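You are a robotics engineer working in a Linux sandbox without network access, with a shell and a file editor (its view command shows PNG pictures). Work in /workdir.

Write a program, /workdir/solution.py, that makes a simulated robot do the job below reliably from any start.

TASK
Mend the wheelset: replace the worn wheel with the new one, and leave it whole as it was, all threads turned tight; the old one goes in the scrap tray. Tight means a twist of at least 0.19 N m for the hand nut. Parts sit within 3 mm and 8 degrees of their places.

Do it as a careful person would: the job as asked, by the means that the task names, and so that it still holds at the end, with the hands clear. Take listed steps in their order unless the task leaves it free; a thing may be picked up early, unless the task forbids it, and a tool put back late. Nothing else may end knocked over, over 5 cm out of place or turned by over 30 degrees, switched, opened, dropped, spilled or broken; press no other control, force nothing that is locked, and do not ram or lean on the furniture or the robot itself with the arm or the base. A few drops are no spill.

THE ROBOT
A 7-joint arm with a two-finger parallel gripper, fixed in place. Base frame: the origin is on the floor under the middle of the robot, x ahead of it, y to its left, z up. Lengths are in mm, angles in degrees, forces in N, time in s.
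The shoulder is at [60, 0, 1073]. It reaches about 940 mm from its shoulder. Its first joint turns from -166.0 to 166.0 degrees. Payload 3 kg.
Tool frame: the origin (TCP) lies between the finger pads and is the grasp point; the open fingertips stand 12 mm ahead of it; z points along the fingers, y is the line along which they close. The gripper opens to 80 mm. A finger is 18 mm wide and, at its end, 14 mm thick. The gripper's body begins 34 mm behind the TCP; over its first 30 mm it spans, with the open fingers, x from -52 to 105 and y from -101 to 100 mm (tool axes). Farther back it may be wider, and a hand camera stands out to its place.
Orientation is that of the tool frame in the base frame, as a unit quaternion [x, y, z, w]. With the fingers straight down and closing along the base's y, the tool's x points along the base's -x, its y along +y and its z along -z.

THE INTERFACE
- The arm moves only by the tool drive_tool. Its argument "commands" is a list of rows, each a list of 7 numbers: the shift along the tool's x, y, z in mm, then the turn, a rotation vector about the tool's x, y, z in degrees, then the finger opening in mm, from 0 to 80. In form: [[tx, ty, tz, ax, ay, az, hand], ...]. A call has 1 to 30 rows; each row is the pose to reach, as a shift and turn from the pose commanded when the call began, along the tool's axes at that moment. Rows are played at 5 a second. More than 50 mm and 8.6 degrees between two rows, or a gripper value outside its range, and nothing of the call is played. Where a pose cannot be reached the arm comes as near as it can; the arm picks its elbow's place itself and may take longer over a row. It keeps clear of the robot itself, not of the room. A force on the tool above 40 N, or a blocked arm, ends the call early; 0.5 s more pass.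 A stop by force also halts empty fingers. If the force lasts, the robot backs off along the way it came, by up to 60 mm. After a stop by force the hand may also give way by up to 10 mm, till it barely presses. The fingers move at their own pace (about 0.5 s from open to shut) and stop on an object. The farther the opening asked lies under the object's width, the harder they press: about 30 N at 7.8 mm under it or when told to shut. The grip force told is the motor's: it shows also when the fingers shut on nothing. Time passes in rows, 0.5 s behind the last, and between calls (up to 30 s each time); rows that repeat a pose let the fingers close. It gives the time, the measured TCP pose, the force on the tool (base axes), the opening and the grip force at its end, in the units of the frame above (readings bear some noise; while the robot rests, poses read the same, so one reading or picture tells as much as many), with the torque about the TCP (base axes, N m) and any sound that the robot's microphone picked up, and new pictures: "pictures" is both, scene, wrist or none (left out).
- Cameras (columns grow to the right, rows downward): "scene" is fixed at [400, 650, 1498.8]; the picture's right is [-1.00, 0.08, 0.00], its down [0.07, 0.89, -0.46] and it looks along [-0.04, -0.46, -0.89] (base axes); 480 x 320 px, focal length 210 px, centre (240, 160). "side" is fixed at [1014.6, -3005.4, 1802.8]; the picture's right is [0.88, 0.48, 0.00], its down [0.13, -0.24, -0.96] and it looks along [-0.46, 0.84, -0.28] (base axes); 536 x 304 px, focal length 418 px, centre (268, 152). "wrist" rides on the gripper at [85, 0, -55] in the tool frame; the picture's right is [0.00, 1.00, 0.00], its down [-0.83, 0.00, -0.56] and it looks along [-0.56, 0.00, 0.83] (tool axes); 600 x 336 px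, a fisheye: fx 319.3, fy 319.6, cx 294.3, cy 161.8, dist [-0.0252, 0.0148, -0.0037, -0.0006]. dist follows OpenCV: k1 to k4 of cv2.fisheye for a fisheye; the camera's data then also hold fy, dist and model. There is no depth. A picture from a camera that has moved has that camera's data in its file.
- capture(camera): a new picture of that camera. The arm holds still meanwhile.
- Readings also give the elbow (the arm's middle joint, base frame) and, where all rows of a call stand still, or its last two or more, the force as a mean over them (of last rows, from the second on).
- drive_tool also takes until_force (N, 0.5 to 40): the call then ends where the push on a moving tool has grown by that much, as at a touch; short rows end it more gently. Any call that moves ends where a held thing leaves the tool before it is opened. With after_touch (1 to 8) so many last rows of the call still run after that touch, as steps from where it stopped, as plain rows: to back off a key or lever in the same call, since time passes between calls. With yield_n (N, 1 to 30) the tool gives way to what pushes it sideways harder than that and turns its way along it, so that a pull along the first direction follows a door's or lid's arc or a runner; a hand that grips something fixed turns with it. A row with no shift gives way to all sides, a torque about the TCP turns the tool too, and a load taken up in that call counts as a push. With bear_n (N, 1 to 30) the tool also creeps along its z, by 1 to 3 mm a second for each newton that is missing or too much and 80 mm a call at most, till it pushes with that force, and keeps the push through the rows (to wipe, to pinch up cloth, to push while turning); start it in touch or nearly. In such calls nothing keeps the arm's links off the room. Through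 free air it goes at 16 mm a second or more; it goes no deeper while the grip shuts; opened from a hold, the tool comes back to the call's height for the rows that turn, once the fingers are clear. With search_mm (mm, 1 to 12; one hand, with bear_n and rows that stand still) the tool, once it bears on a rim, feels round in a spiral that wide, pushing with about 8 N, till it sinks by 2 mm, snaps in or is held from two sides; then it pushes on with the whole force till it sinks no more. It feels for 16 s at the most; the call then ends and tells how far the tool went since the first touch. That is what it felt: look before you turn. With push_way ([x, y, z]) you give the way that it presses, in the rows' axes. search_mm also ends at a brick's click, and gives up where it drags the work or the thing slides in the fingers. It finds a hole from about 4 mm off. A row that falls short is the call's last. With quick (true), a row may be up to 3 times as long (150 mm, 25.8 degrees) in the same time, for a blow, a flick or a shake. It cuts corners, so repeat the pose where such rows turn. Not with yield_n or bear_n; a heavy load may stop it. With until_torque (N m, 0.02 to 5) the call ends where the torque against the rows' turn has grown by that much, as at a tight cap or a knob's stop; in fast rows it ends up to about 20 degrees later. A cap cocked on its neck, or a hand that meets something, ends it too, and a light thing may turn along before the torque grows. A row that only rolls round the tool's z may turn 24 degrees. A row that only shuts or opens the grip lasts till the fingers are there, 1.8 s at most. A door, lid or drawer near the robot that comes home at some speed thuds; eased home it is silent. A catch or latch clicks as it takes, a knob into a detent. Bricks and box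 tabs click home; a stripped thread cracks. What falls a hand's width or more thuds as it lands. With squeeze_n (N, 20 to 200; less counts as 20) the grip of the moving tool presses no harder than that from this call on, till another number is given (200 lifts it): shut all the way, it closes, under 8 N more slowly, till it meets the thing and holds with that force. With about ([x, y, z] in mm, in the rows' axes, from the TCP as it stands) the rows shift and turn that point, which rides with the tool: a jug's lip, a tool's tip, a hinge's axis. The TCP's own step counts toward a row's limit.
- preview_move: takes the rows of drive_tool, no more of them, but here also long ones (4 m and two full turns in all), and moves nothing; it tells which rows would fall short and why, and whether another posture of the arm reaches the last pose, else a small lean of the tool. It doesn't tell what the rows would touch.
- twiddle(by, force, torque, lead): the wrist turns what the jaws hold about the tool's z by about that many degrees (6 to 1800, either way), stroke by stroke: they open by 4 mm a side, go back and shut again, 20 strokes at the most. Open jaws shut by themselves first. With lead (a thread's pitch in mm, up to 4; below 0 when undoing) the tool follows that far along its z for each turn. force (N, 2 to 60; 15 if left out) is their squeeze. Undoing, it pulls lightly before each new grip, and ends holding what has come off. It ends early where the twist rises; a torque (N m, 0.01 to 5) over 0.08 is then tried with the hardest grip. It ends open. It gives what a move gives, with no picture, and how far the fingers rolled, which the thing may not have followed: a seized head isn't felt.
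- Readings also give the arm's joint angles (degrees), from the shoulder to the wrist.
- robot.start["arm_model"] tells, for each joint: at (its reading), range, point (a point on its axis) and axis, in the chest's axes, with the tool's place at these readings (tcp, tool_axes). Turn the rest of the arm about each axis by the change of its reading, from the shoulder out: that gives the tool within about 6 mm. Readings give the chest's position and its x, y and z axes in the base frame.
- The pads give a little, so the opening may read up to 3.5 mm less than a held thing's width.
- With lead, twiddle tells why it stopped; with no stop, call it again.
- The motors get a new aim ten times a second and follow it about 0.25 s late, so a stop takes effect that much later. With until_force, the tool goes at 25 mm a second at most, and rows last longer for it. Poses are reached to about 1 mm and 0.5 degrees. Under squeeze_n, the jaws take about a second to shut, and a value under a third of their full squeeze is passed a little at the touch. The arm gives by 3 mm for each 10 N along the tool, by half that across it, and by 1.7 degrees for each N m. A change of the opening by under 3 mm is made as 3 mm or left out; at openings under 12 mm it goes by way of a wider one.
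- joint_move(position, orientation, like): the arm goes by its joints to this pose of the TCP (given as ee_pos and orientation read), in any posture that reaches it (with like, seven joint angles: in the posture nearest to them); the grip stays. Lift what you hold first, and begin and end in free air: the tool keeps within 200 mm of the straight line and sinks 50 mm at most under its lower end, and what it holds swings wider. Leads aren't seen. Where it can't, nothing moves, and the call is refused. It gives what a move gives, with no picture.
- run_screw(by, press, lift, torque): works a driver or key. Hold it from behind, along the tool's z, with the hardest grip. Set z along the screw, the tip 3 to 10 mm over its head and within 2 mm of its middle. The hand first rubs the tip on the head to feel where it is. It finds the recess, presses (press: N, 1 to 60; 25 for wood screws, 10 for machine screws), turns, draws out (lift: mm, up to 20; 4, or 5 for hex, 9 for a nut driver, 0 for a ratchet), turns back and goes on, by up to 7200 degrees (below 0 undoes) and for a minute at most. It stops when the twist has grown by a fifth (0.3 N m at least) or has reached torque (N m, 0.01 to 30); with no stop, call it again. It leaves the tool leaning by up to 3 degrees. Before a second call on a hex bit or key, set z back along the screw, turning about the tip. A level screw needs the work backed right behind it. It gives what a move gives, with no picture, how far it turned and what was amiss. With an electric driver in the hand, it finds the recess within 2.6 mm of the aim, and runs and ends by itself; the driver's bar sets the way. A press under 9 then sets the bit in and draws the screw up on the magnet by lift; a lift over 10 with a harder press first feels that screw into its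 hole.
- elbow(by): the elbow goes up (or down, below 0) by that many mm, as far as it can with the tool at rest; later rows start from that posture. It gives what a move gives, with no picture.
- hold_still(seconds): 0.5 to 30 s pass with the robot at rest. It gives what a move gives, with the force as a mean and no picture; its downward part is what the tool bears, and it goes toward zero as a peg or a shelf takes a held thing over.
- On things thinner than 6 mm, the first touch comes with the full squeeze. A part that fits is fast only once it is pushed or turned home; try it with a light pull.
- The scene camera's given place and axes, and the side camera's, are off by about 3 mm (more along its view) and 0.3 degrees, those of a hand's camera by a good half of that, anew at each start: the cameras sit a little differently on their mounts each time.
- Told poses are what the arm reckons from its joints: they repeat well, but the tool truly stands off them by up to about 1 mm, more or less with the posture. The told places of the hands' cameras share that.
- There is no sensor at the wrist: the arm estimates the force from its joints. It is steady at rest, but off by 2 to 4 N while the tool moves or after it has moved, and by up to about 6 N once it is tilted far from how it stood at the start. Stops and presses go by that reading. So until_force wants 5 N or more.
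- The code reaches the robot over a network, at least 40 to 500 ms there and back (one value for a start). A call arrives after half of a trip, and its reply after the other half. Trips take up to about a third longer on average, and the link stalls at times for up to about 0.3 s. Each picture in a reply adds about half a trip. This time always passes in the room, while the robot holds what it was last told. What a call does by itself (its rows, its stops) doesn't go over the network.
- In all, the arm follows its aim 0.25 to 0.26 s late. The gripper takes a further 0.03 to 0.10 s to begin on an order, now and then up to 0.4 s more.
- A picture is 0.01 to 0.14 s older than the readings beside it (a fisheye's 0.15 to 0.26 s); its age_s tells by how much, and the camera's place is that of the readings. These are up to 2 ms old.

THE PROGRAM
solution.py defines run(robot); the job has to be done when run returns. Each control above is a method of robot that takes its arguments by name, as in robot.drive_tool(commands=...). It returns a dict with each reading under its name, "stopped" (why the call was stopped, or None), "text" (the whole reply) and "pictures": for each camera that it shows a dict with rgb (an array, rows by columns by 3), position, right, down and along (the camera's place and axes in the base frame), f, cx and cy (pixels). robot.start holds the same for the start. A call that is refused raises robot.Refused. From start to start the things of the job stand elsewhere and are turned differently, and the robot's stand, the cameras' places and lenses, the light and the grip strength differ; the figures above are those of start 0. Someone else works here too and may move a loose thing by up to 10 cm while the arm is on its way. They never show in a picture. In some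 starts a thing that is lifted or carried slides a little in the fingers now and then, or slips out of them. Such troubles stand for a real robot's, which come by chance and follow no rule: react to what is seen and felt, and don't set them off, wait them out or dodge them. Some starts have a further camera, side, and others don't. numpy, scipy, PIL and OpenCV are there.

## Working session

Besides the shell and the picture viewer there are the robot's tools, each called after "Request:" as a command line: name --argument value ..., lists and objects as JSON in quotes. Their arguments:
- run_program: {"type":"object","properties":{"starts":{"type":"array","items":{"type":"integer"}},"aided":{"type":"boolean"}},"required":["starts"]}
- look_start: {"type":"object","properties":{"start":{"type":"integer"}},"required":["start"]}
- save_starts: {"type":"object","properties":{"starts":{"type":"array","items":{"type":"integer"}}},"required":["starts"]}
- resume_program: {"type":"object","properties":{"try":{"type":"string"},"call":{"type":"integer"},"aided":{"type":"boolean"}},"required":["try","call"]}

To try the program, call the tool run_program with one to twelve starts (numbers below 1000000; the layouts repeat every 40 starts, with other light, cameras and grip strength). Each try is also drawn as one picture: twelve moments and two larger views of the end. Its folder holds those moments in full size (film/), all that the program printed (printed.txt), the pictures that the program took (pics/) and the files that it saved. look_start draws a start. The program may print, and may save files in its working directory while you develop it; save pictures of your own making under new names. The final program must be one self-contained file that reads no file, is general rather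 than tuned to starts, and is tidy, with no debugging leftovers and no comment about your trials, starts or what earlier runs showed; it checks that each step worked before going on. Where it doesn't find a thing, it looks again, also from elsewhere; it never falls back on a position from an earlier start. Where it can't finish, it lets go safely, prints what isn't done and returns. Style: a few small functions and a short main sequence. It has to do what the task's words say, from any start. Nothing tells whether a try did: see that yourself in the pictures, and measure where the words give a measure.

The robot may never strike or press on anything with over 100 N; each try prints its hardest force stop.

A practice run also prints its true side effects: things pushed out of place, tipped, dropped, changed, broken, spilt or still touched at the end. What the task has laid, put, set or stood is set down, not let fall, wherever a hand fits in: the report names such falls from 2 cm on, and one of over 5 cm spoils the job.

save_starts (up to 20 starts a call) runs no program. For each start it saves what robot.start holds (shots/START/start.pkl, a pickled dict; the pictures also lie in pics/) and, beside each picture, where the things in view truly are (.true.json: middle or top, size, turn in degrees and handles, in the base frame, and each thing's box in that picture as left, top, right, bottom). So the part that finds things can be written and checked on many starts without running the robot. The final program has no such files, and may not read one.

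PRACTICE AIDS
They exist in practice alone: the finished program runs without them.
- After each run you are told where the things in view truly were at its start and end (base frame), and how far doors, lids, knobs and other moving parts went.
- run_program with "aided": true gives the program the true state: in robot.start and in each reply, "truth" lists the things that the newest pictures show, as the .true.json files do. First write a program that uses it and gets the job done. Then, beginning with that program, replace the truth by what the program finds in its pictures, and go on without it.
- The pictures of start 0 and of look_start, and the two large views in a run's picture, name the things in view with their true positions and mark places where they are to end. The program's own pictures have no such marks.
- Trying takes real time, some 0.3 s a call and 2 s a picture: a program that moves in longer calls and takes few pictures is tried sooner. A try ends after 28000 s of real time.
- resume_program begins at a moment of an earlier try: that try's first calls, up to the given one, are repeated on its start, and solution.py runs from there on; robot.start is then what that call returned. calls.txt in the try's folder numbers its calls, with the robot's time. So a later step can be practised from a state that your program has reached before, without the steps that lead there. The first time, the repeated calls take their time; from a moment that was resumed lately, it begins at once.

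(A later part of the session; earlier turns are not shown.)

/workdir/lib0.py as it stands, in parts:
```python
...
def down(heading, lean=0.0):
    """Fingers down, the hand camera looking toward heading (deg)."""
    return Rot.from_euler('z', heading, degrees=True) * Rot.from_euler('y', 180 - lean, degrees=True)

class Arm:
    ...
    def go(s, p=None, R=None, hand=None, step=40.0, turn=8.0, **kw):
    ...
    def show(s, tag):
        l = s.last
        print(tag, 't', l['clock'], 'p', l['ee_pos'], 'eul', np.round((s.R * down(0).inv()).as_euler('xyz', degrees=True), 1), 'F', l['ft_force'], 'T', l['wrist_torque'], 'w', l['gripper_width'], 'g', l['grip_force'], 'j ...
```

Request:
run_program --starts '[0]' --aided true

```text
start 0: the program ran to its end; ended at 21 s after 23 calls; force stops 0; side effects: none; picture: runs/003_start0/film.png
truly, at the start (base frame, mm): roughing wheel middle [575.0, 448.0, 784.0], turned -45.0 degrees; polishing wheel middle [575.0, 448.0, 812.0], turned -45.0 degrees; new wheel middle [544.0, 620.0, 754.0], turned 12.0 degrees; clamp flange middle [575.0, 448.0, 859.0], turned -45.0 degrees; hand nut middle [575.0, 448.0, 878.0], turned -45.0 degrees; worn wheel middle [575.0, 448.0, 840.0], turned -45.0 degrees; scrap tray top [718.0, 368.0, 744.0], turned 135.0 degrees; spray carton middle [296.0, 550.0, 751.0], turned 45.0 degrees
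truly, at the end (base frame, mm): roughing wheel middle [575.0, 448.0, 784.0], turned -45.0 degrees; polishing wheel middle [575.0, 448.0, 812.0], turned -45.0 degrees; new wheel middle [544.0, 620.0, 754.0], turned 12.0 degrees; clamp flange middle [575.0, 448.0, 859.0], turned -45.0 degrees; hand nut middle [575.0, 448.0, 878.0], turned -45.0 degrees; worn wheel middle [575.0, 448.0, 840.0], turned -45.0 degrees; scrap tray top [718.0, 368.0, 744.0], turned 135.0 degrees; cloth carton middle [382.0, 634.0, 749.0], turned 45.0 degrees; leaflet middle [802.0, 636.0, 873.0], turned -47.0 degrees; spray carton middle [296.0, 550.0, 751.0], turned 45.0 degrees; teal mailer right inner wall middle [275.0, 651.0, 741.0], turned to 0.0 degrees (shut 90.0, open 0.0); teal mailer right wall top middle [251.0, 675.0, 741.0], turned to 0.0 degrees (shut 90.0, open 0.0); teal mailer right lid wing middle [336.0, 838.0, 741.0], turned to 0.0 degrees (shut 90.0, open 0.0); teal mailer right back ear middle [280.0, 768.0, 741.0], turned to 0.0 degrees (shut 90.0, open 0.0); scrap tray middle [718.0, 368.0, 750.0], turned -45.0 degrees; teal mailer right outer wall middle [226.0, 700.0, 741.0], turned to -0.0 degrees (shut 90.0, open 0.0)
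truly, parts that move: teal mailer right inner wall turns from 90 (shut) to 0 (open) degrees: 0 at the start, 0 to 0 on the way, 0 at the end; teal mailer right lid wing turns from 90 (shut) to 0 (open) degrees: 0 at the start, 0 to 0 on the way, 0 at the end; teal mailer right wall top turns from 90 (shut) to 0 (open) degrees: 0 at the start, 0 to 0 on the way, 0 at the end; teal mailer right back ear turns from 90 (shut) to 0 (open) degrees: 0 at the start, 0 to 0 on the way, 0 at the end; teal mailer right outer wall turns from 90 (shut) to 0 (open) degrees: -0 at the start, -0 to -0 on the way, -0 at the end
, 'size': [85.0, 28.0, 22.0], 'yaw': 45.0, 'tilt': 0, 'foot_top_z': [740.0, 762.0]}]
over t 2.2 p [520.5, 500.5, 1080.6] eul [ 0.1 -0.1 45.3] F [-0.1, -0.3, 0.4] T [0.04, 0.04, -0.04] w 79.9 g 0.0 j [55.8, 23.7, -10.5, 84.9, 4.5, 71.6, -0.5] stop None
clock: 2.2
ee_pos: [520.5, 500.5, 1080.6]
orientation: [-0.385, 0.923, 0.001, 0.001]
ft_force: [-0.1, -0.3, 0.4]
wrist_torque: [0.04, 0.04, -0.04]
gripper_width: 79.9
grip_force: 0.0
joint angles: [55.8, 23.7, -10.5, 84.9, 4.5, 71.6, -0.5]
elbow: [186.0, 157.9, 1330.0]
joints allow a turn about the tool's z of: [130.0, -220.0]
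chest position: [-0.1, -0.1, 1073.0]
chest axes: [[1.0, 0.0, 0.0001], [0.0, 1.0, 0.0001], [-0.0001, -0.0001, 1.0]]
dict_keys(['stopped', 'text', 'clock', 'ee_pos', 'orientation', 'ft_force', 'wrist_torque', 'gripper_width', 'grip_force', 'joint angles', 'elbow', "joints allow a turn about the tool's z of", 'chest position', 'chest axes', 'truth', 'pictures'])
board t 3.9 p [599.7, 578.8, 1020.0] eul [-0.1 -0.2 45. ] F [0.6, 0.1, 0.4] T [-0.03, 0.04, -0.05] w 79.9 g 0.1 j [49.5, 63.1, -8.7, 27.0, 7.7, 90.0, 0.5] stop None
board t 5.3 p [619.6, 520.1, 979.6] eul [-0.   0.3 44.6] F [-0.6, 0.1, 0.6] T [-0.07, -0.07, -0.03] w 79.9 g 0.0 j [47.9, 47.1, -8.3, 61.4, 6.3, 72.2, -4.3] stop None
board t 6.7 p [559.5, 620.0, 979.0] eul [-0.1  0.3 45. ] F [0.6, 1.0, 0.2] T [-0.05, 0.11, 0.0] w 79.9 g 0.1 j [53.2, 63.0, -6.0, 33.0, 5.2, 84.5, 4.9] stop None
nut t 8.5 p [575.0, 447.8, 979.5] eul [ 0.  -0.3 45. ] F [0.5, 0.4, -0.7] T [-0.15, 0.05, -0.02] w 79.9 g 0.1 j [49.5, 28.5, -10.2, 92.8, 5.7, 58.9, -7.5] stop None
nut t 9.6 p [575.3, 447.8, 921.0] eul [ 0.  -0.3 45. ] F [0.4, 0.5, 1.5] T [-0.09, 0.13, -0.02] w 79.9 g 0.0 j [48.9, 32.7, -9.2, 95.0, 6.2, 52.5, -7.8] stop None
nut t 11.6 p [516.0, 389.2, 959.9] eul [  0.  -19.8  45. ] F [0.4, 1.5, -0.1] T [-0.27, 0.08, -0.04] w 79.9 g 0.1 j [49.2, 10.7, -8.4, 129.8, 8.4, 20.1, -11.2] stop None
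nut t 12.8 p [500.5, 372.9, 900.3] eul [ -0.1 -29.8  45.3] F [0.2, 1.8, 0.5] T [-0.39, 0.11, -0.11] w 79.9 g 0.1 j [32.8, 16.4, 11.6, 138.6, 26.6, -5.0, -29.3] stop None
new t 18.2 p [544.2, 619.3, 880.3] eul [ 0.   0.1 45. ] F [-0.1, 0.4, 1.4] T [-0.09, -0.04, 0.0] w 79.9 g 0.0 j [57.8, 59.7, -10.9, 54.0, 10.2, 67.2, 3.1] stop None
new t 19.4 p [544.2, 619.6, 814.6] eul [ 0.1  0.4 60.1] F [0.0, -1.2, 0.4] T [0.08, 0.1, 0.04] w 79.9 g 0.1 j [56.1, 65.7, -7.8, 52.6, 7.9, 62.5, -10.9] stop None
taken dict_keys(['stopped', 'text', 'taken', 'truth', 'pictures'])
```

```bash
cd /workdir && ls runs/003_start0 runs/003_start0/pics; cat > mont.py <<'EOF'
import sys,cv2,numpy as np
out=sys.argv[1]; cols=int(sys.argv[2]); sc=float(sys.argv[3]); fs=sys.argv[4:]
ims=[]
for f in fs:
    i=cv2.resize(cv2.imread(f),None,fx=sc,fy=sc,interpolation=cv2.INTER_CUBIC if sc>1 else cv2.INTER_AREA)
    cv2.putText(i,'/'.join(f.replace('pics/','').split('/')[-2:]),(3,12),0,0.4,(0,255,0),1); ims.append(i)
h=max(i.shape[0] for i in ims); w=max(i.shape[1] for i in ims)
ims=[cv2.copyMakeBorder(i,0,h-i.shape[0],0,w-i.shape[1],0) for i in ims]
while len(ims)%cols: ims.append(np.zeros_like(ims[0]))
cv2.imwrite(out,np.vstack([np.hstack(ims[i:i+cols]) for i in range(0,len(ims),cols)]))
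EOF
python3 mont.py v/a.png 2 1.5 $(ls runs/003_start0/pics/*wrist.png | head -6);  python3 mont.py v/b.png 2 1.5 $(ls runs/003_start0/pics/*wrist.png | tail -n +7)
```

```text
runs/003_start0:
calls.txt
film
film.png
pics
printed.txt
solution.py

runs/003_start0/pics:
000_scene.json
000_scene.png
000_side.json
000_side.png
000_wrist.json
000_wrist.png
002_wrist.json
002_wrist.png
004_wrist.json
004_wrist.png
007_wrist.json
007_wrist.png
009_wrist.json
009_wrist.png
011_wrist.json
011_wrist.png
013_wrist.json
013_wrist.png
016_wrist.json
016_wrist.png
018_wrist.json
018_wrist.png
023_wrist.json
023_wrist.png
025_wrist.json
025_wrist.png
```

View /workdir/v/a.png

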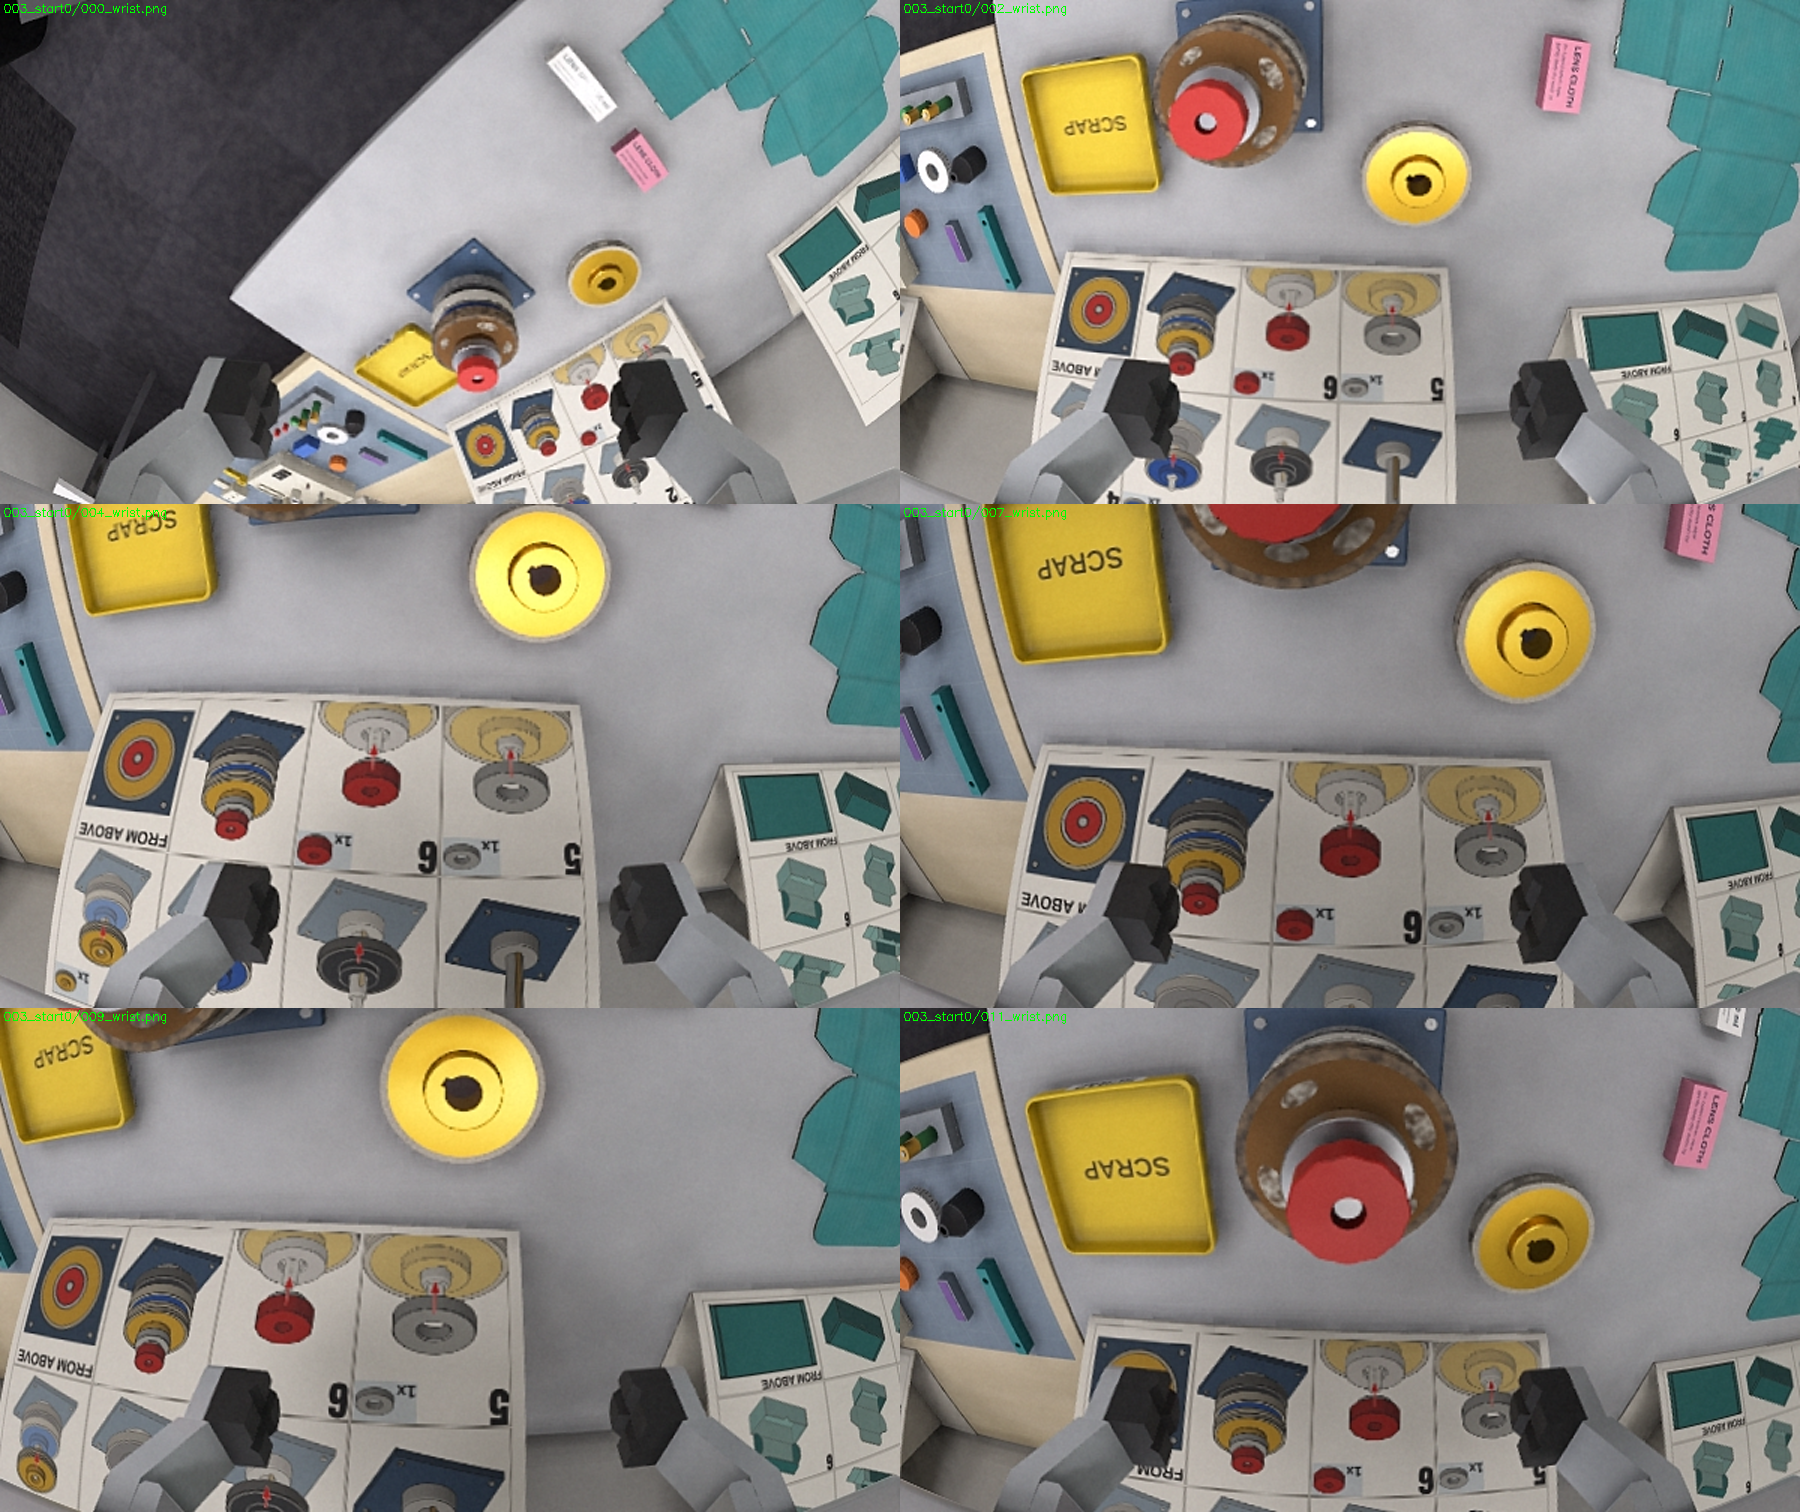

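View /workdir/v/b.png

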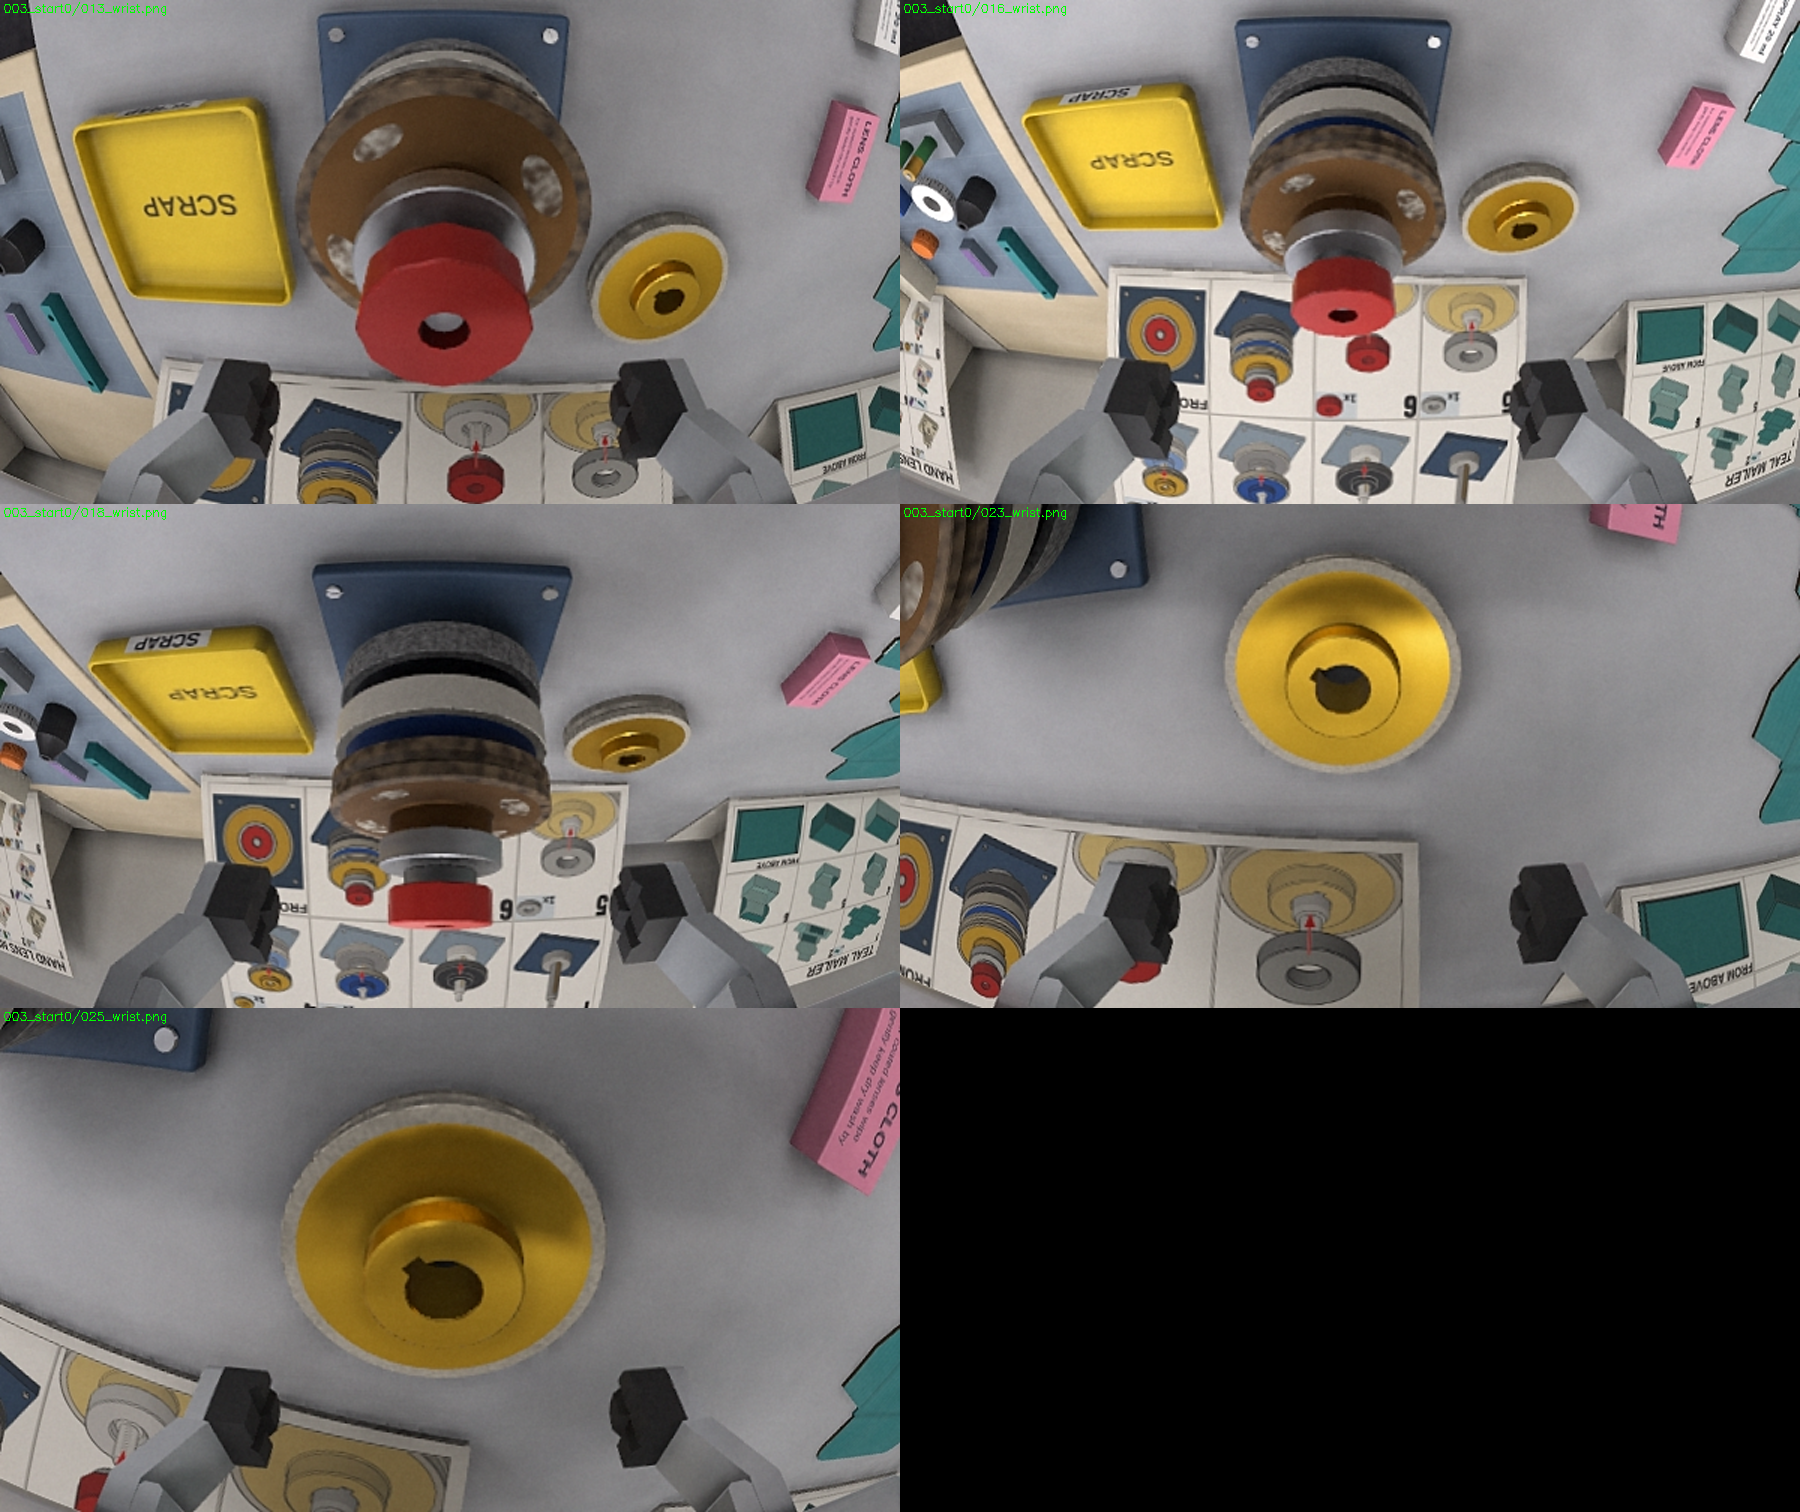

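```bash
cd /workdir && cat lib0.py > solution.py; cat >> solution.py <<'EOF'

def tr(robot, *names):
    r = robot.capture(camera='wrist')
    for t in r['truth']:
        if t['name'] in names: print('   ', t)

def run(robot):
    a = Arm(robot)
    nut = np.array([575, 448, 878.]); new = np.array([544, 620, 754.])
    a.go([*nut[:2], 960], down(45)); a.show('nut')
    a.go([*nut[:2], 883], down(45), hand=60, step=20); a.go([*nut[:2], 883], down(45)); a.show('nut'); tr(robot, 'hand nut')
    for i in range(8):
        a.last = robot.twiddle(by=-360, force=30, lead=-1.75); print(a.last['text']); a.show('tw'); tr(robot, 'hand nut')
        if a.last['gripper_width'] < 45: break
    a.hand = 0
    a.go([*nut[:2], 930], step=10); a.show('up'); tr(robot, 'hand nut')
EOF
```

```text
(no output)
```

Request:
run_program --starts '[0]' --aided true

```text
start 0: the program ran to its end; ended at 219 s after 20 calls; force stops 2, the hardest at 47 N; side effects: ws nut is still touched; picture: runs/004_start0/film.png
truly, at the start (base frame, mm): roughing wheel middle [575.0, 448.0, 784.0], turned -45.0 degrees; polishing wheel middle [575.0, 448.0, 812.0], turned -45.0 degrees; new wheel middle [544.0, 620.0, 754.0], turned 12.0 degrees; clamp flange middle [575.0, 448.0, 859.0], turned -45.0 degrees; hand nut middle [575.0, 448.0, 878.0], turned -45.0 degrees; worn wheel middle [575.0, 448.0, 840.0], turned -45.0 degrees; scrap tray top [718.0, 368.0, 744.0], turned 135.0 degrees; spray carton middle [296.0, 550.0, 751.0], turned 45.0 degrees
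truly, at the end (base frame, mm): roughing wheel middle [575.0, 448.0, 784.0], turned -45.0 degrees; polishing wheel middle [575.0, 448.0, 812.0], turned -45.0 degrees; new wheel middle [544.0, 620.0, 754.0], turned 12.0 degrees; clamp flange middle [575.0, 448.0, 859.0], turned -45.0 degrees; hand nut middle [575.0, 448.0, 888.0], turned -116.0 degrees; worn wheel middle [575.0, 448.0, 840.0], turned -45.0 degrees; scrap tray top [718.0, 368.0, 744.0], turned 135.0 degrees; scrap tray middle [718.0, 368.0, 750.0], turned -45.0 degrees; leaflet middle [802.0, 636.0, 873.0], turned -47.0 degrees; cloth carton middle [382.0, 634.0, 749.0], turned 45.0 degrees; lens stop middle [857.0, 263.0, 762.0], turned -45.0 degrees; spray carton middle [296.0, 550.0, 751.0], turned 45.0 degrees; lens table middle [942.0, 341.0, 749.0], turned 45.0 degrees; axis wheel middle [914.0, 214.0, 746.0], turned -45.0 degrees; parts stand middle [863.0, 151.0, 748.0], turned -45.0 degrees; teal mailer right inner wall middle [275.0, 651.0, 741.0], turned to 0.0 degrees (shut 90.0, open 0.0)
truly, parts that move: teal mailer right inner wall turns from 90 (shut) to 0 (open) degrees: 0 at the start, 0 to 0 on the way, 0 at the end
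1] w 66.7 g 0.0 j [6.9, 43.5, 41.4, 94.3, -34.2, 55.2, -165.5] stop None
    {'name': 'hand nut', 'centre': [575.0, 448.0, 887.0], 'size': [44.0, 42.0, 24.0], 'yaw': -44.0, 'tilt': 0, 'foot_top_z': [875.0, 899.0]}
clock: 195.7
ee_pos: [575.0, 447.9, 893.3]
orientation: [0.92, 0.392, 0.004, -0.003]
ft_force: [-0.5, 0.2, 0.0]
mean force: [-0.52, 0.22, -0.09]
wrist_torque: [0.06, -0.12, 0.05]
gripper_width: 66.7
grip_force: 0.0
joint angles: [6.2, 43.6, 42.2, 94.4, -34.2, 55.1, -165.8]
elbow: [315.0, 83.0, 1260.1]
chest position: [-0.0, -0.0, 1073.0]
chest axes: [[1.0, 0.0, 0.0], [0.0, 1.0, 0.0], [0.0, 0.0, 1.0]]
fingers rolled: -360.0
strokes: 3
tw t 195.7 p [575.0, 447.9, 893.3] eul [-1.000e-01  6.000e-01 -1.338e+02] F [-0.5, 0.2, 0.0] T [0.06, -0.12, 0.05] w 66.7 g 0.0 j [6.2, 43.6, 42.2, 94.4, -34.2, 55.1, -165.8] stop None
    {'name': 'hand nut', 'centre': [575.0, 448.0, 889.0], 'size': [44.0, 42.0, 24.0], 'yaw': -44.0, 'tilt': 0, 'foot_top_z': [877.0, 901.0]}
clock: 217.6
ee_pos: [602.1, 432.9, 893.9]
orientation: [0.979, -0.202, 0.008, -0.005]
ft_force: [23.3, -10.3, -6.6]
wrist_torque: [-0.18, -0.17, 0.0]
gripper_width: 0.0
grip_force: 22.5
joint angles: [13.9, 40.4, 30.0, 92.5, -24.6, 52.7, -103.9]
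elbow: [302.0, 102.0, 1266.9]
chest position: [0.7, -0.3, 1072.9]
chest axes: [[1.0, -0.0001, -0.0008], [0.0001, 1.0, 0.0003], [0.0008, -0.0003, 1.0]]
stops so far: 1, the hardest at 43 N
stopped: the force on the tool passed its limit at 43 N (the readings are from after the stop); the commanded pose is now the measured one
fingers rolled: -93.0
strokes: 3
tw t 217.6 p [602.1, 432.9, 893.9] eul [ -0.7   0.8 156.7] F [23.3, -10.3, -6.6] T [-0.18, -0.17, 0.0] w 0.0 g 22.5 j [13.9, 40.4, 30.0, 92.5, -24.6, 52.7, -103.9] stop the force on the tool passed its limit at 43 N (the readings are from after the stop); the commanded pose is now the measured one
    {'name': 'hand nut', 'centre': [575.0, 448.0, 888.0], 'size': [44.0, 42.0, 24.0], 'yaw': -107.0, 'tilt': 0, 'foot_top_z': [876.0, 901.0]}
up t 219.0 p [599.7, 430.5, 901.2] eul [-1.000e-01  1.400e+00  1.563e+02] F [6.0, -0.5, -2.6] T [-0.04, -0.01, -0.13] w 0.0 g 23.6 j [14.0, 39.3, 29.9, 93.0, -24.7, 53.5, -103.3] stop stopped in row 4: the force on the tool passed its limit at 47 N (the readings are from after the stop); the commanded pose is now the measured one
    {'name': 'hand nut', 'centre': [575.0, 448.0, 888.0], 'size': [44.0, 42.0, 24.0], 'yaw': -116.0, 'tilt': 0, 'foot_top_z': [876.0, 900.0]}
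```

```bash
cd /workdir && grep -v -E "^(chest|elbow|orient|ft_force|joint|clock|ee_pos|wrist_t|gripper_w|grip_f)" runs/004_start0/printed.txt | cut -c1-220; cat runs/004_start0/calls.txt | cut -c1-150; python3 mont.py v/a.png 3 1 $(ls runs/004_start0/pics/*wrist.png | tail -n 6)
```

```text
nut t 2.6 p [575.6, 448.2, 959.8] eul [-0.1  0.1 45. ] F [0.4, 0.6, 1.6] T [-0.18, 0.1, 0.0] w 79.9 g 0.0 j [52.4, 30.5, -13.6, 93.0, 8.2, 57.6, -8.8] stop None
nut t 4.7 p [574.4, 448.0, 882.2] eul [ 0.2 -0.3 45.3] F [-0.1, -0.7, 0.0] T [0.09, 0.03, -0.05] w 60.1 g 0.1 j [51.0, 36.2, -11.6, 95.8, 9.6, 48.6, -10.1] stop None
    {'name': 'hand nut', 'centre': [575.0, 448.0, 878.0], 'size': [44.0, 42.0, 24.0], 'yaw': -45.0, 'tilt': 0, 'foot_top_z': [866.0, 890.0]}
mean force: [-0.27, 0.28, 1.28]
fingers rolled: -360.0
strokes: 4
tw t 36.4 p [574.2, 447.4, 883.8] eul [   0.3    0.  -135.1] F [-0.3, 0.3, 1.3] T [-0.08, -0.01, 0.03] w 66.7 g 0.1 j [16.4, 39.6, 29.1, 95.0, -23.6, 51.6, -170.1] stop None
    {'name': 'hand nut', 'centre': [575.0, 448.0, 880.0], 'size': [44.0, 42.0, 24.0], 'yaw': -45.0, 'tilt': 0, 'foot_top_z': [868.0, 892.0]}
mean force: [-0.15, 0.11, 0.34]
fingers rolled: -360.0
strokes: 3
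tw t 68.0 p [574.4, 447.7, 885.2] eul [-1.000e-01  1.000e-01 -1.348e+02] F [-0.1, 0.1, 0.3] T [0.01, -0.05, -0.1] w 66.7 g 0.2 j [11.1, 41.7, 35.7, 94.7, -29.0, 53.0, -167.5] stop None
    {'name': 'hand nut', 'centre': [575.0, 448.0, 882.0], 'size': [44.0, 42.0, 24.0], 'yaw': -45.0, 'tilt': 0, 'foot_top_z': [870.0, 894.0]}
mean force: [0.44, 0.08, 0.04]
fingers rolled: -360.0
strokes: 3
tw t 100.5 p [574.7, 447.4, 887.4] eul [  -0.3   -0.  -134.5] F [0.4, 0.0, 0.0] T [0.02, 0.03, 0.06] w 66.7 g 0.0 j [8.6, 43.0, 39.1, 94.2, -31.7, 54.5, -166.5] stop None
    {'name': 'hand nut', 'centre': [575.0, 448.0, 884.0], 'size': [44.0, 42.0, 24.0], 'yaw': -44.0, 'tilt': 0, 'foot_top_z': [872.0, 896.0]}
mean force: [-0.43, 1.52, -0.07]
fingers rolled: -360.0
strokes: 3
tw t 132.0 p [574.3, 447.7, 889.0] eul [   0.4   -0.3 -134.4] F [-0.4, 1.5, 0.0] T [-0.24, -0.1, 0.08] w 66.7 g 0.0 j [7.7, 43.6, 40.6, 93.9, -33.4, 55.5, -165.6] stop None
    {'name': 'hand nut', 'centre': [575.0, 448.0, 885.0], 'size': [44.0, 42.0, 24.0], 'yaw': -44.0, 'tilt': 0, 'foot_top_z': [873.0, 897.0]}
mean force: [1.17, 0.48, 0.71]
fingers rolled: -360.0
strokes: 3
tw t 163.5 p [574.8, 447.7, 890.8] eul [   0.4    0.3 -133.8] F [1.2, 0.5, 0.8] T [-0.09, 0.09, 0.11] w 66.7 g 0.0 j [6.9, 43.5, 41.4, 94.3, -34.2, 55.2, -165.5] stop None
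    {'name': 'hand nut', 'centre': [575.0, 448.0, 887.0], 'size': [44.0, 42.0, 24.0], 'yaw': -44.0, 'tilt': 0, 'foot_top_z': [875.0, 899.0]}
mean force: [-0.52, 0.22, -0.09]
fingers rolled: -360.0
strokes: 3
tw t 195.7 p [575.0, 447.9, 893.3] eul [-1.000e-01  6.000e-01 -1.338e+02] F [-0.5, 0.2, 0.0] T [0.06, -0.12, 0.05] w 66.7 g 0.0 j [6.2, 43.6, 42.2, 94.4, -34.2, 55.1, -165.8] stop None
    {'name': 'hand nut', 'centre': [575.0, 448.0, 889.0], 'size': [44.0, 42.0, 24.0], 'yaw': -44.0, 'tilt': 0, 'foot_top_z': [877.0, 901.0]}
stops so far: 1, the hardest at 43 N
stopped: the force on the tool passed its limit at 43 N (the readings are from after the stop); the commanded pose is now the measured one
fingers rolled: -93.0
strokes: 3
tw t 217.6 p [602.1, 432.9, 893.9] eul [ -0.7   0.8 156.7] F [23.3, -10.3, -6.6] T [-0.18, -0.17, 0.0] w 0.0 g 22.5 j [13.9, 40.4, 30.0, 92.5, -24.6, 52.7, -103.9] stop the force on the tool passed its limit at 43 N (the
    {'name': 'hand nut', 'centre': [575.0, 448.0, 888.0], 'size': [44.0, 42.0, 24.0], 'yaw': -107.0, 'tilt': 0, 'foot_top_z': [876.0, 901.0]}
up t 219.0 p [599.7, 430.5, 901.2] eul [-1.000e-01  1.400e+00  1.563e+02] F [6.0, -0.5, -2.6] T [-0.04, -0.01, -0.13] w 0.0 g 23.6 j [14.0, 39.3, 29.9, 93.0, -24.7, 53.5, -103.3] stop stopped in row 4: the force on the t
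    {'name': 'hand nut', 'centre': [575.0, 448.0, 888.0], 'size': [44.0, 42.0, 24.0], 'yaw': -116.0, 'tilt': 0, 'foot_top_z': [876.0, 900.0]}
1 2.6 s drive_tool
2 3.9 s drive_tool
3 4.7 s drive_tool
4 4.7 s capture
5 36.4 s twiddle
6 36.5 s capture
7 68.0 s twiddle
8 68.0 s capture
9 100.5 s twiddle
10 100.6 s capture
11 132.0 s twiddle
12 132.1 s capture
13 163.5 s twiddle
14 163.6 s capture
15 195.7 s twiddle
16 195.8 s capture
17 217.6 s twiddle
18 217.7 s capture
19 219.0 s drive_tool
20 219.1 s capture
```

View /workdir/v/a.png

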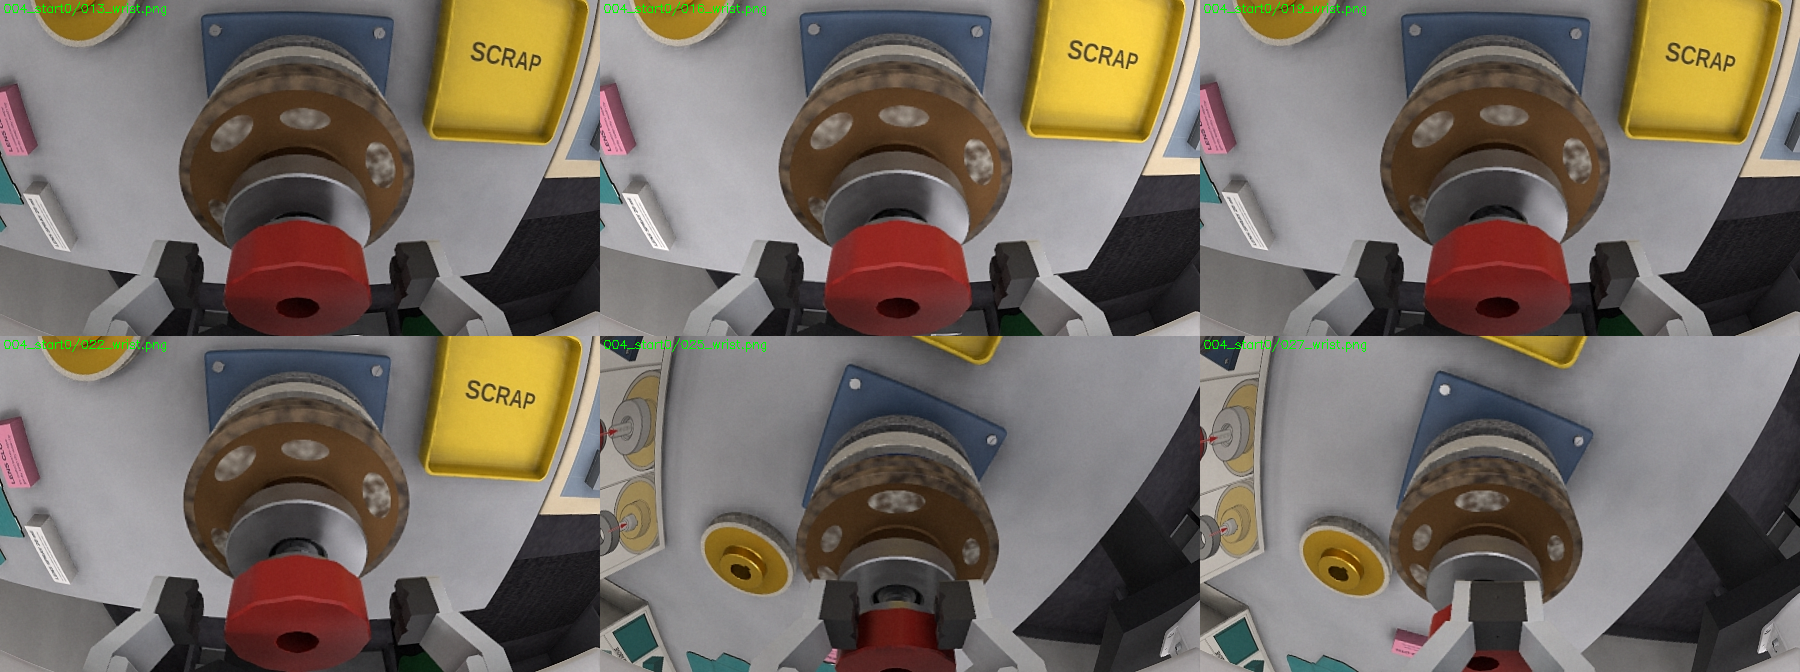

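View /workdir/runs/004_start0/film.png

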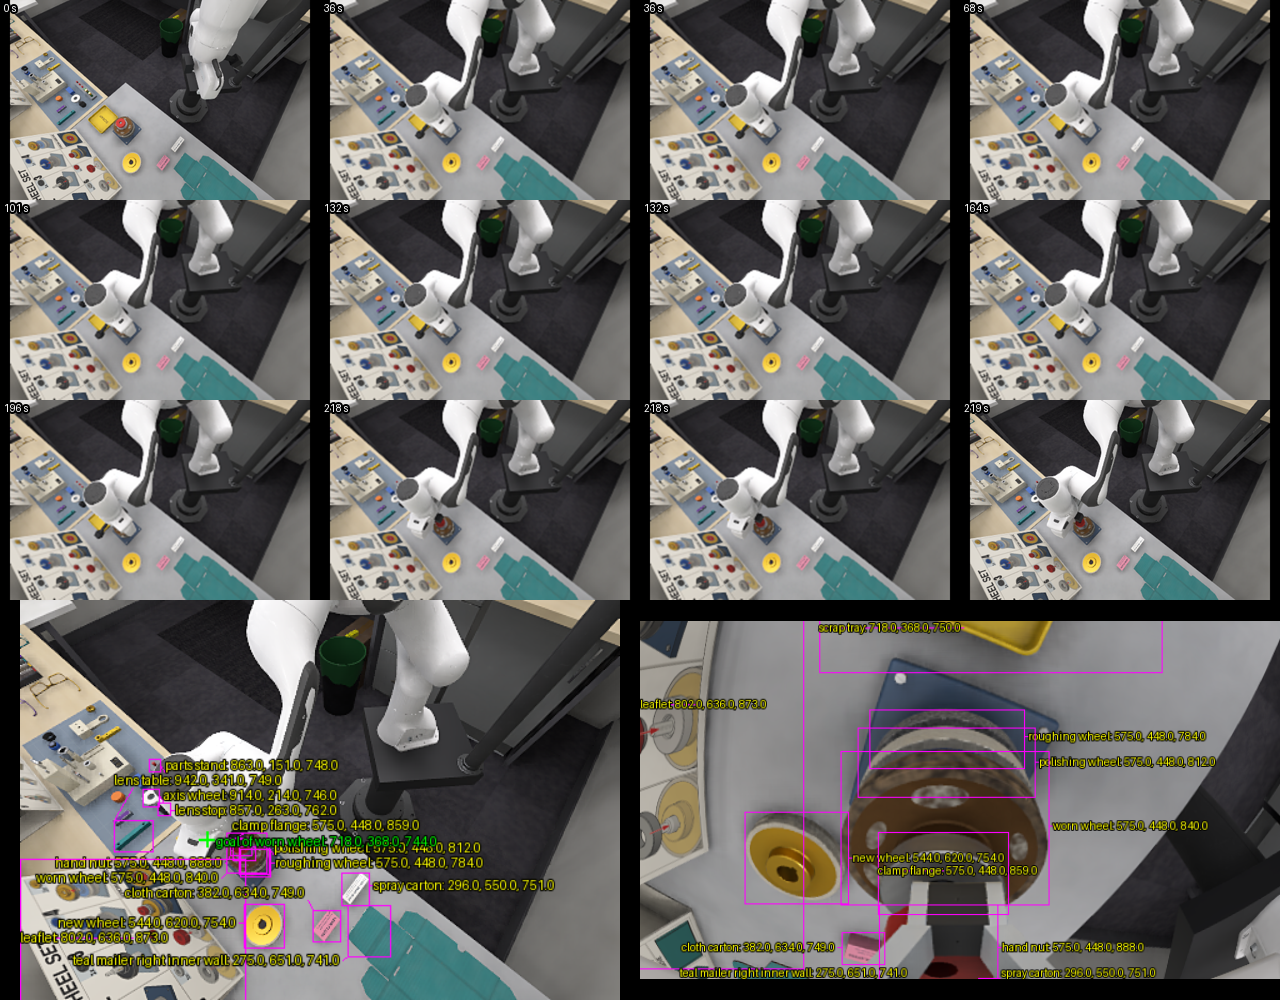

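```bash
cd /workdir && cat > lib0.py <<'EOF'
import numpy as np, cv2
from scipy.spatial.transform import Rotation as Rot
np.set_printoptions(suppress=True, precision=2, linewidth=200)

def down(heading, lean=0.0):
    return Rot.from_euler('z', heading, degrees=True) * Rot.from_euler('y', 180 - lean, degrees=True)

class Arm:
    def __init__(s, robot):
        s.r = robot; s.last = robot.start; s.hand = 80.0
        if 'ee_pos' not in s.last: s.last = robot.hold_still(seconds=0.5)
        s.sync()
    def sync(s): s.cp, s.cR = s.p, s.R
    @property
    def p(s): return np.array(s.last['ee_pos'], float)
    @property
    def R(s): return Rot.from_quat(s.last['orientation'])
    def rows(s, rows, **kw):
        s.last = s.r.drive_tool(commands=[[float(x) for x in r] for r in rows], **kw)
        if s.last['stopped'] or 'bear_n' in kw or 'yield_n' in kw: s.sync()
        else:
            s.cp = s.cp + s.cR.apply(rows[-1][:3]); s.cR = s.cR * Rot.from_rotvec(rows[-1][3:6], degrees=True)
        return s.last
    def go(s, p=None, R=None, hand=None, step=40.0, turn=8.0, rest=0, **kw):
        if hand is not None: s.hand = hand
        p = s.cp if p is None else np.array(p, float)
        R = s.cR if R is None else R
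        while True:
            d = s.cR.inv().apply(p - s.cp); w = (s.cR.inv() * R).as_rotvec(degrees=True)
            n = int(max(1, np.ceil(np.linalg.norm(d) / step), np.ceil(np.linalg.norm(w) / turn)))
            rows = [[*(d * min(k, n) / n), *(w * min(k, n) / n), s.hand] for k in range(1, min(n + rest, 30) + 1)]
            s.rows(rows, **kw)
            if n <= 30 or s.last['stopped']: return s.last
    def roll(s, by, dz=0, rate=22, **kw):
        n = int(np.ceil(abs(by) / rate))
        return s.rows([[0, 0, dz * k / n, 0, 0, by * k / n, s.hand] for k in range(1, n + 1)], **kw)
    def show(s, tag):
        l = s.last
        print(tag, 't', l['clock'], 'p', l['ee_pos'], 'err', s.p - s.cp, 'eul', np.round((s.R * down(0).inv()).as_euler('xyz', degrees=True), 1), 'F', l.get('mean force', l['ft_force']), 'T', l['wrist_torque'], 'w', l['gripper_width'], 'g', l['grip_force'], 'j7', l['joint angles'][6], 'stop', l['stopped'])

def tr(robot, *names):
    r = robot.capture(camera='wrist')
    for t in r.get('truth', []):
        if t['name'] in names: print('      ', t['name'], t['centre'], t['yaw'], t['tilt'], t['foot_top_z'])
    return r
EOF
cat lib0.py > solution.py; cat >> solution.py <<'EOF'

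def run(robot):
    a = Arm(robot)
    nut = np.array([575, 448, 878.])
    a.go([*nut[:2], 960], down(45)); a.show('nut')
    a.go(rest=4); a.show('rest')
    a.go(rest=4); a.show('rest')
    for d in ([.3,0,0],[.3,0,0],[.3,0,0],[-.3,0,0],[-.3,0,0],[-.3,0,0],[0,1,0],[0,-1,0],[0,0,-1],[0,0,1]):
        a.go(a.cp + d, rest=2); a.show(str(d))
    a.go([*nut[:2], 883], down(45), hand=60, step=20); a.show('nut'); a.go(rest=3); a.show('rest')
    for off in (0, 1, -1):
        a.go(np.array([*nut[:2], 883]) + a.cR.apply([0, off, 0]), hand=56, rest=3); a.show(f'off {off}')
        a.go(hand=0, squeeze_n=40); a.show('shut'); a.go(rest=3); a.show('rest')
        a.go(hand=56); a.show('open')
    a.go([*nut[:2], 883])
    a.roll(110); a.show('back')
    for i in range(10):
        a.go(hand=0, squeeze_n=40); a.show('shut')
        a.roll(-240, -1.75 * 240 / 360); a.show('turn')
        z = a.cp.copy()
        a.go(z + [0, 0, 3], rest=2); a.show('pull')
        tr(robot, 'hand nut')
        if a.p[2] - z[2] > 2.2 and a.last['ft_force'][2] > -4: break
        a.go(z); a.go(hand=56); a.roll(240); a.show('back')
    print(a.last['text'])
EOF
```

```text
(no output)
```

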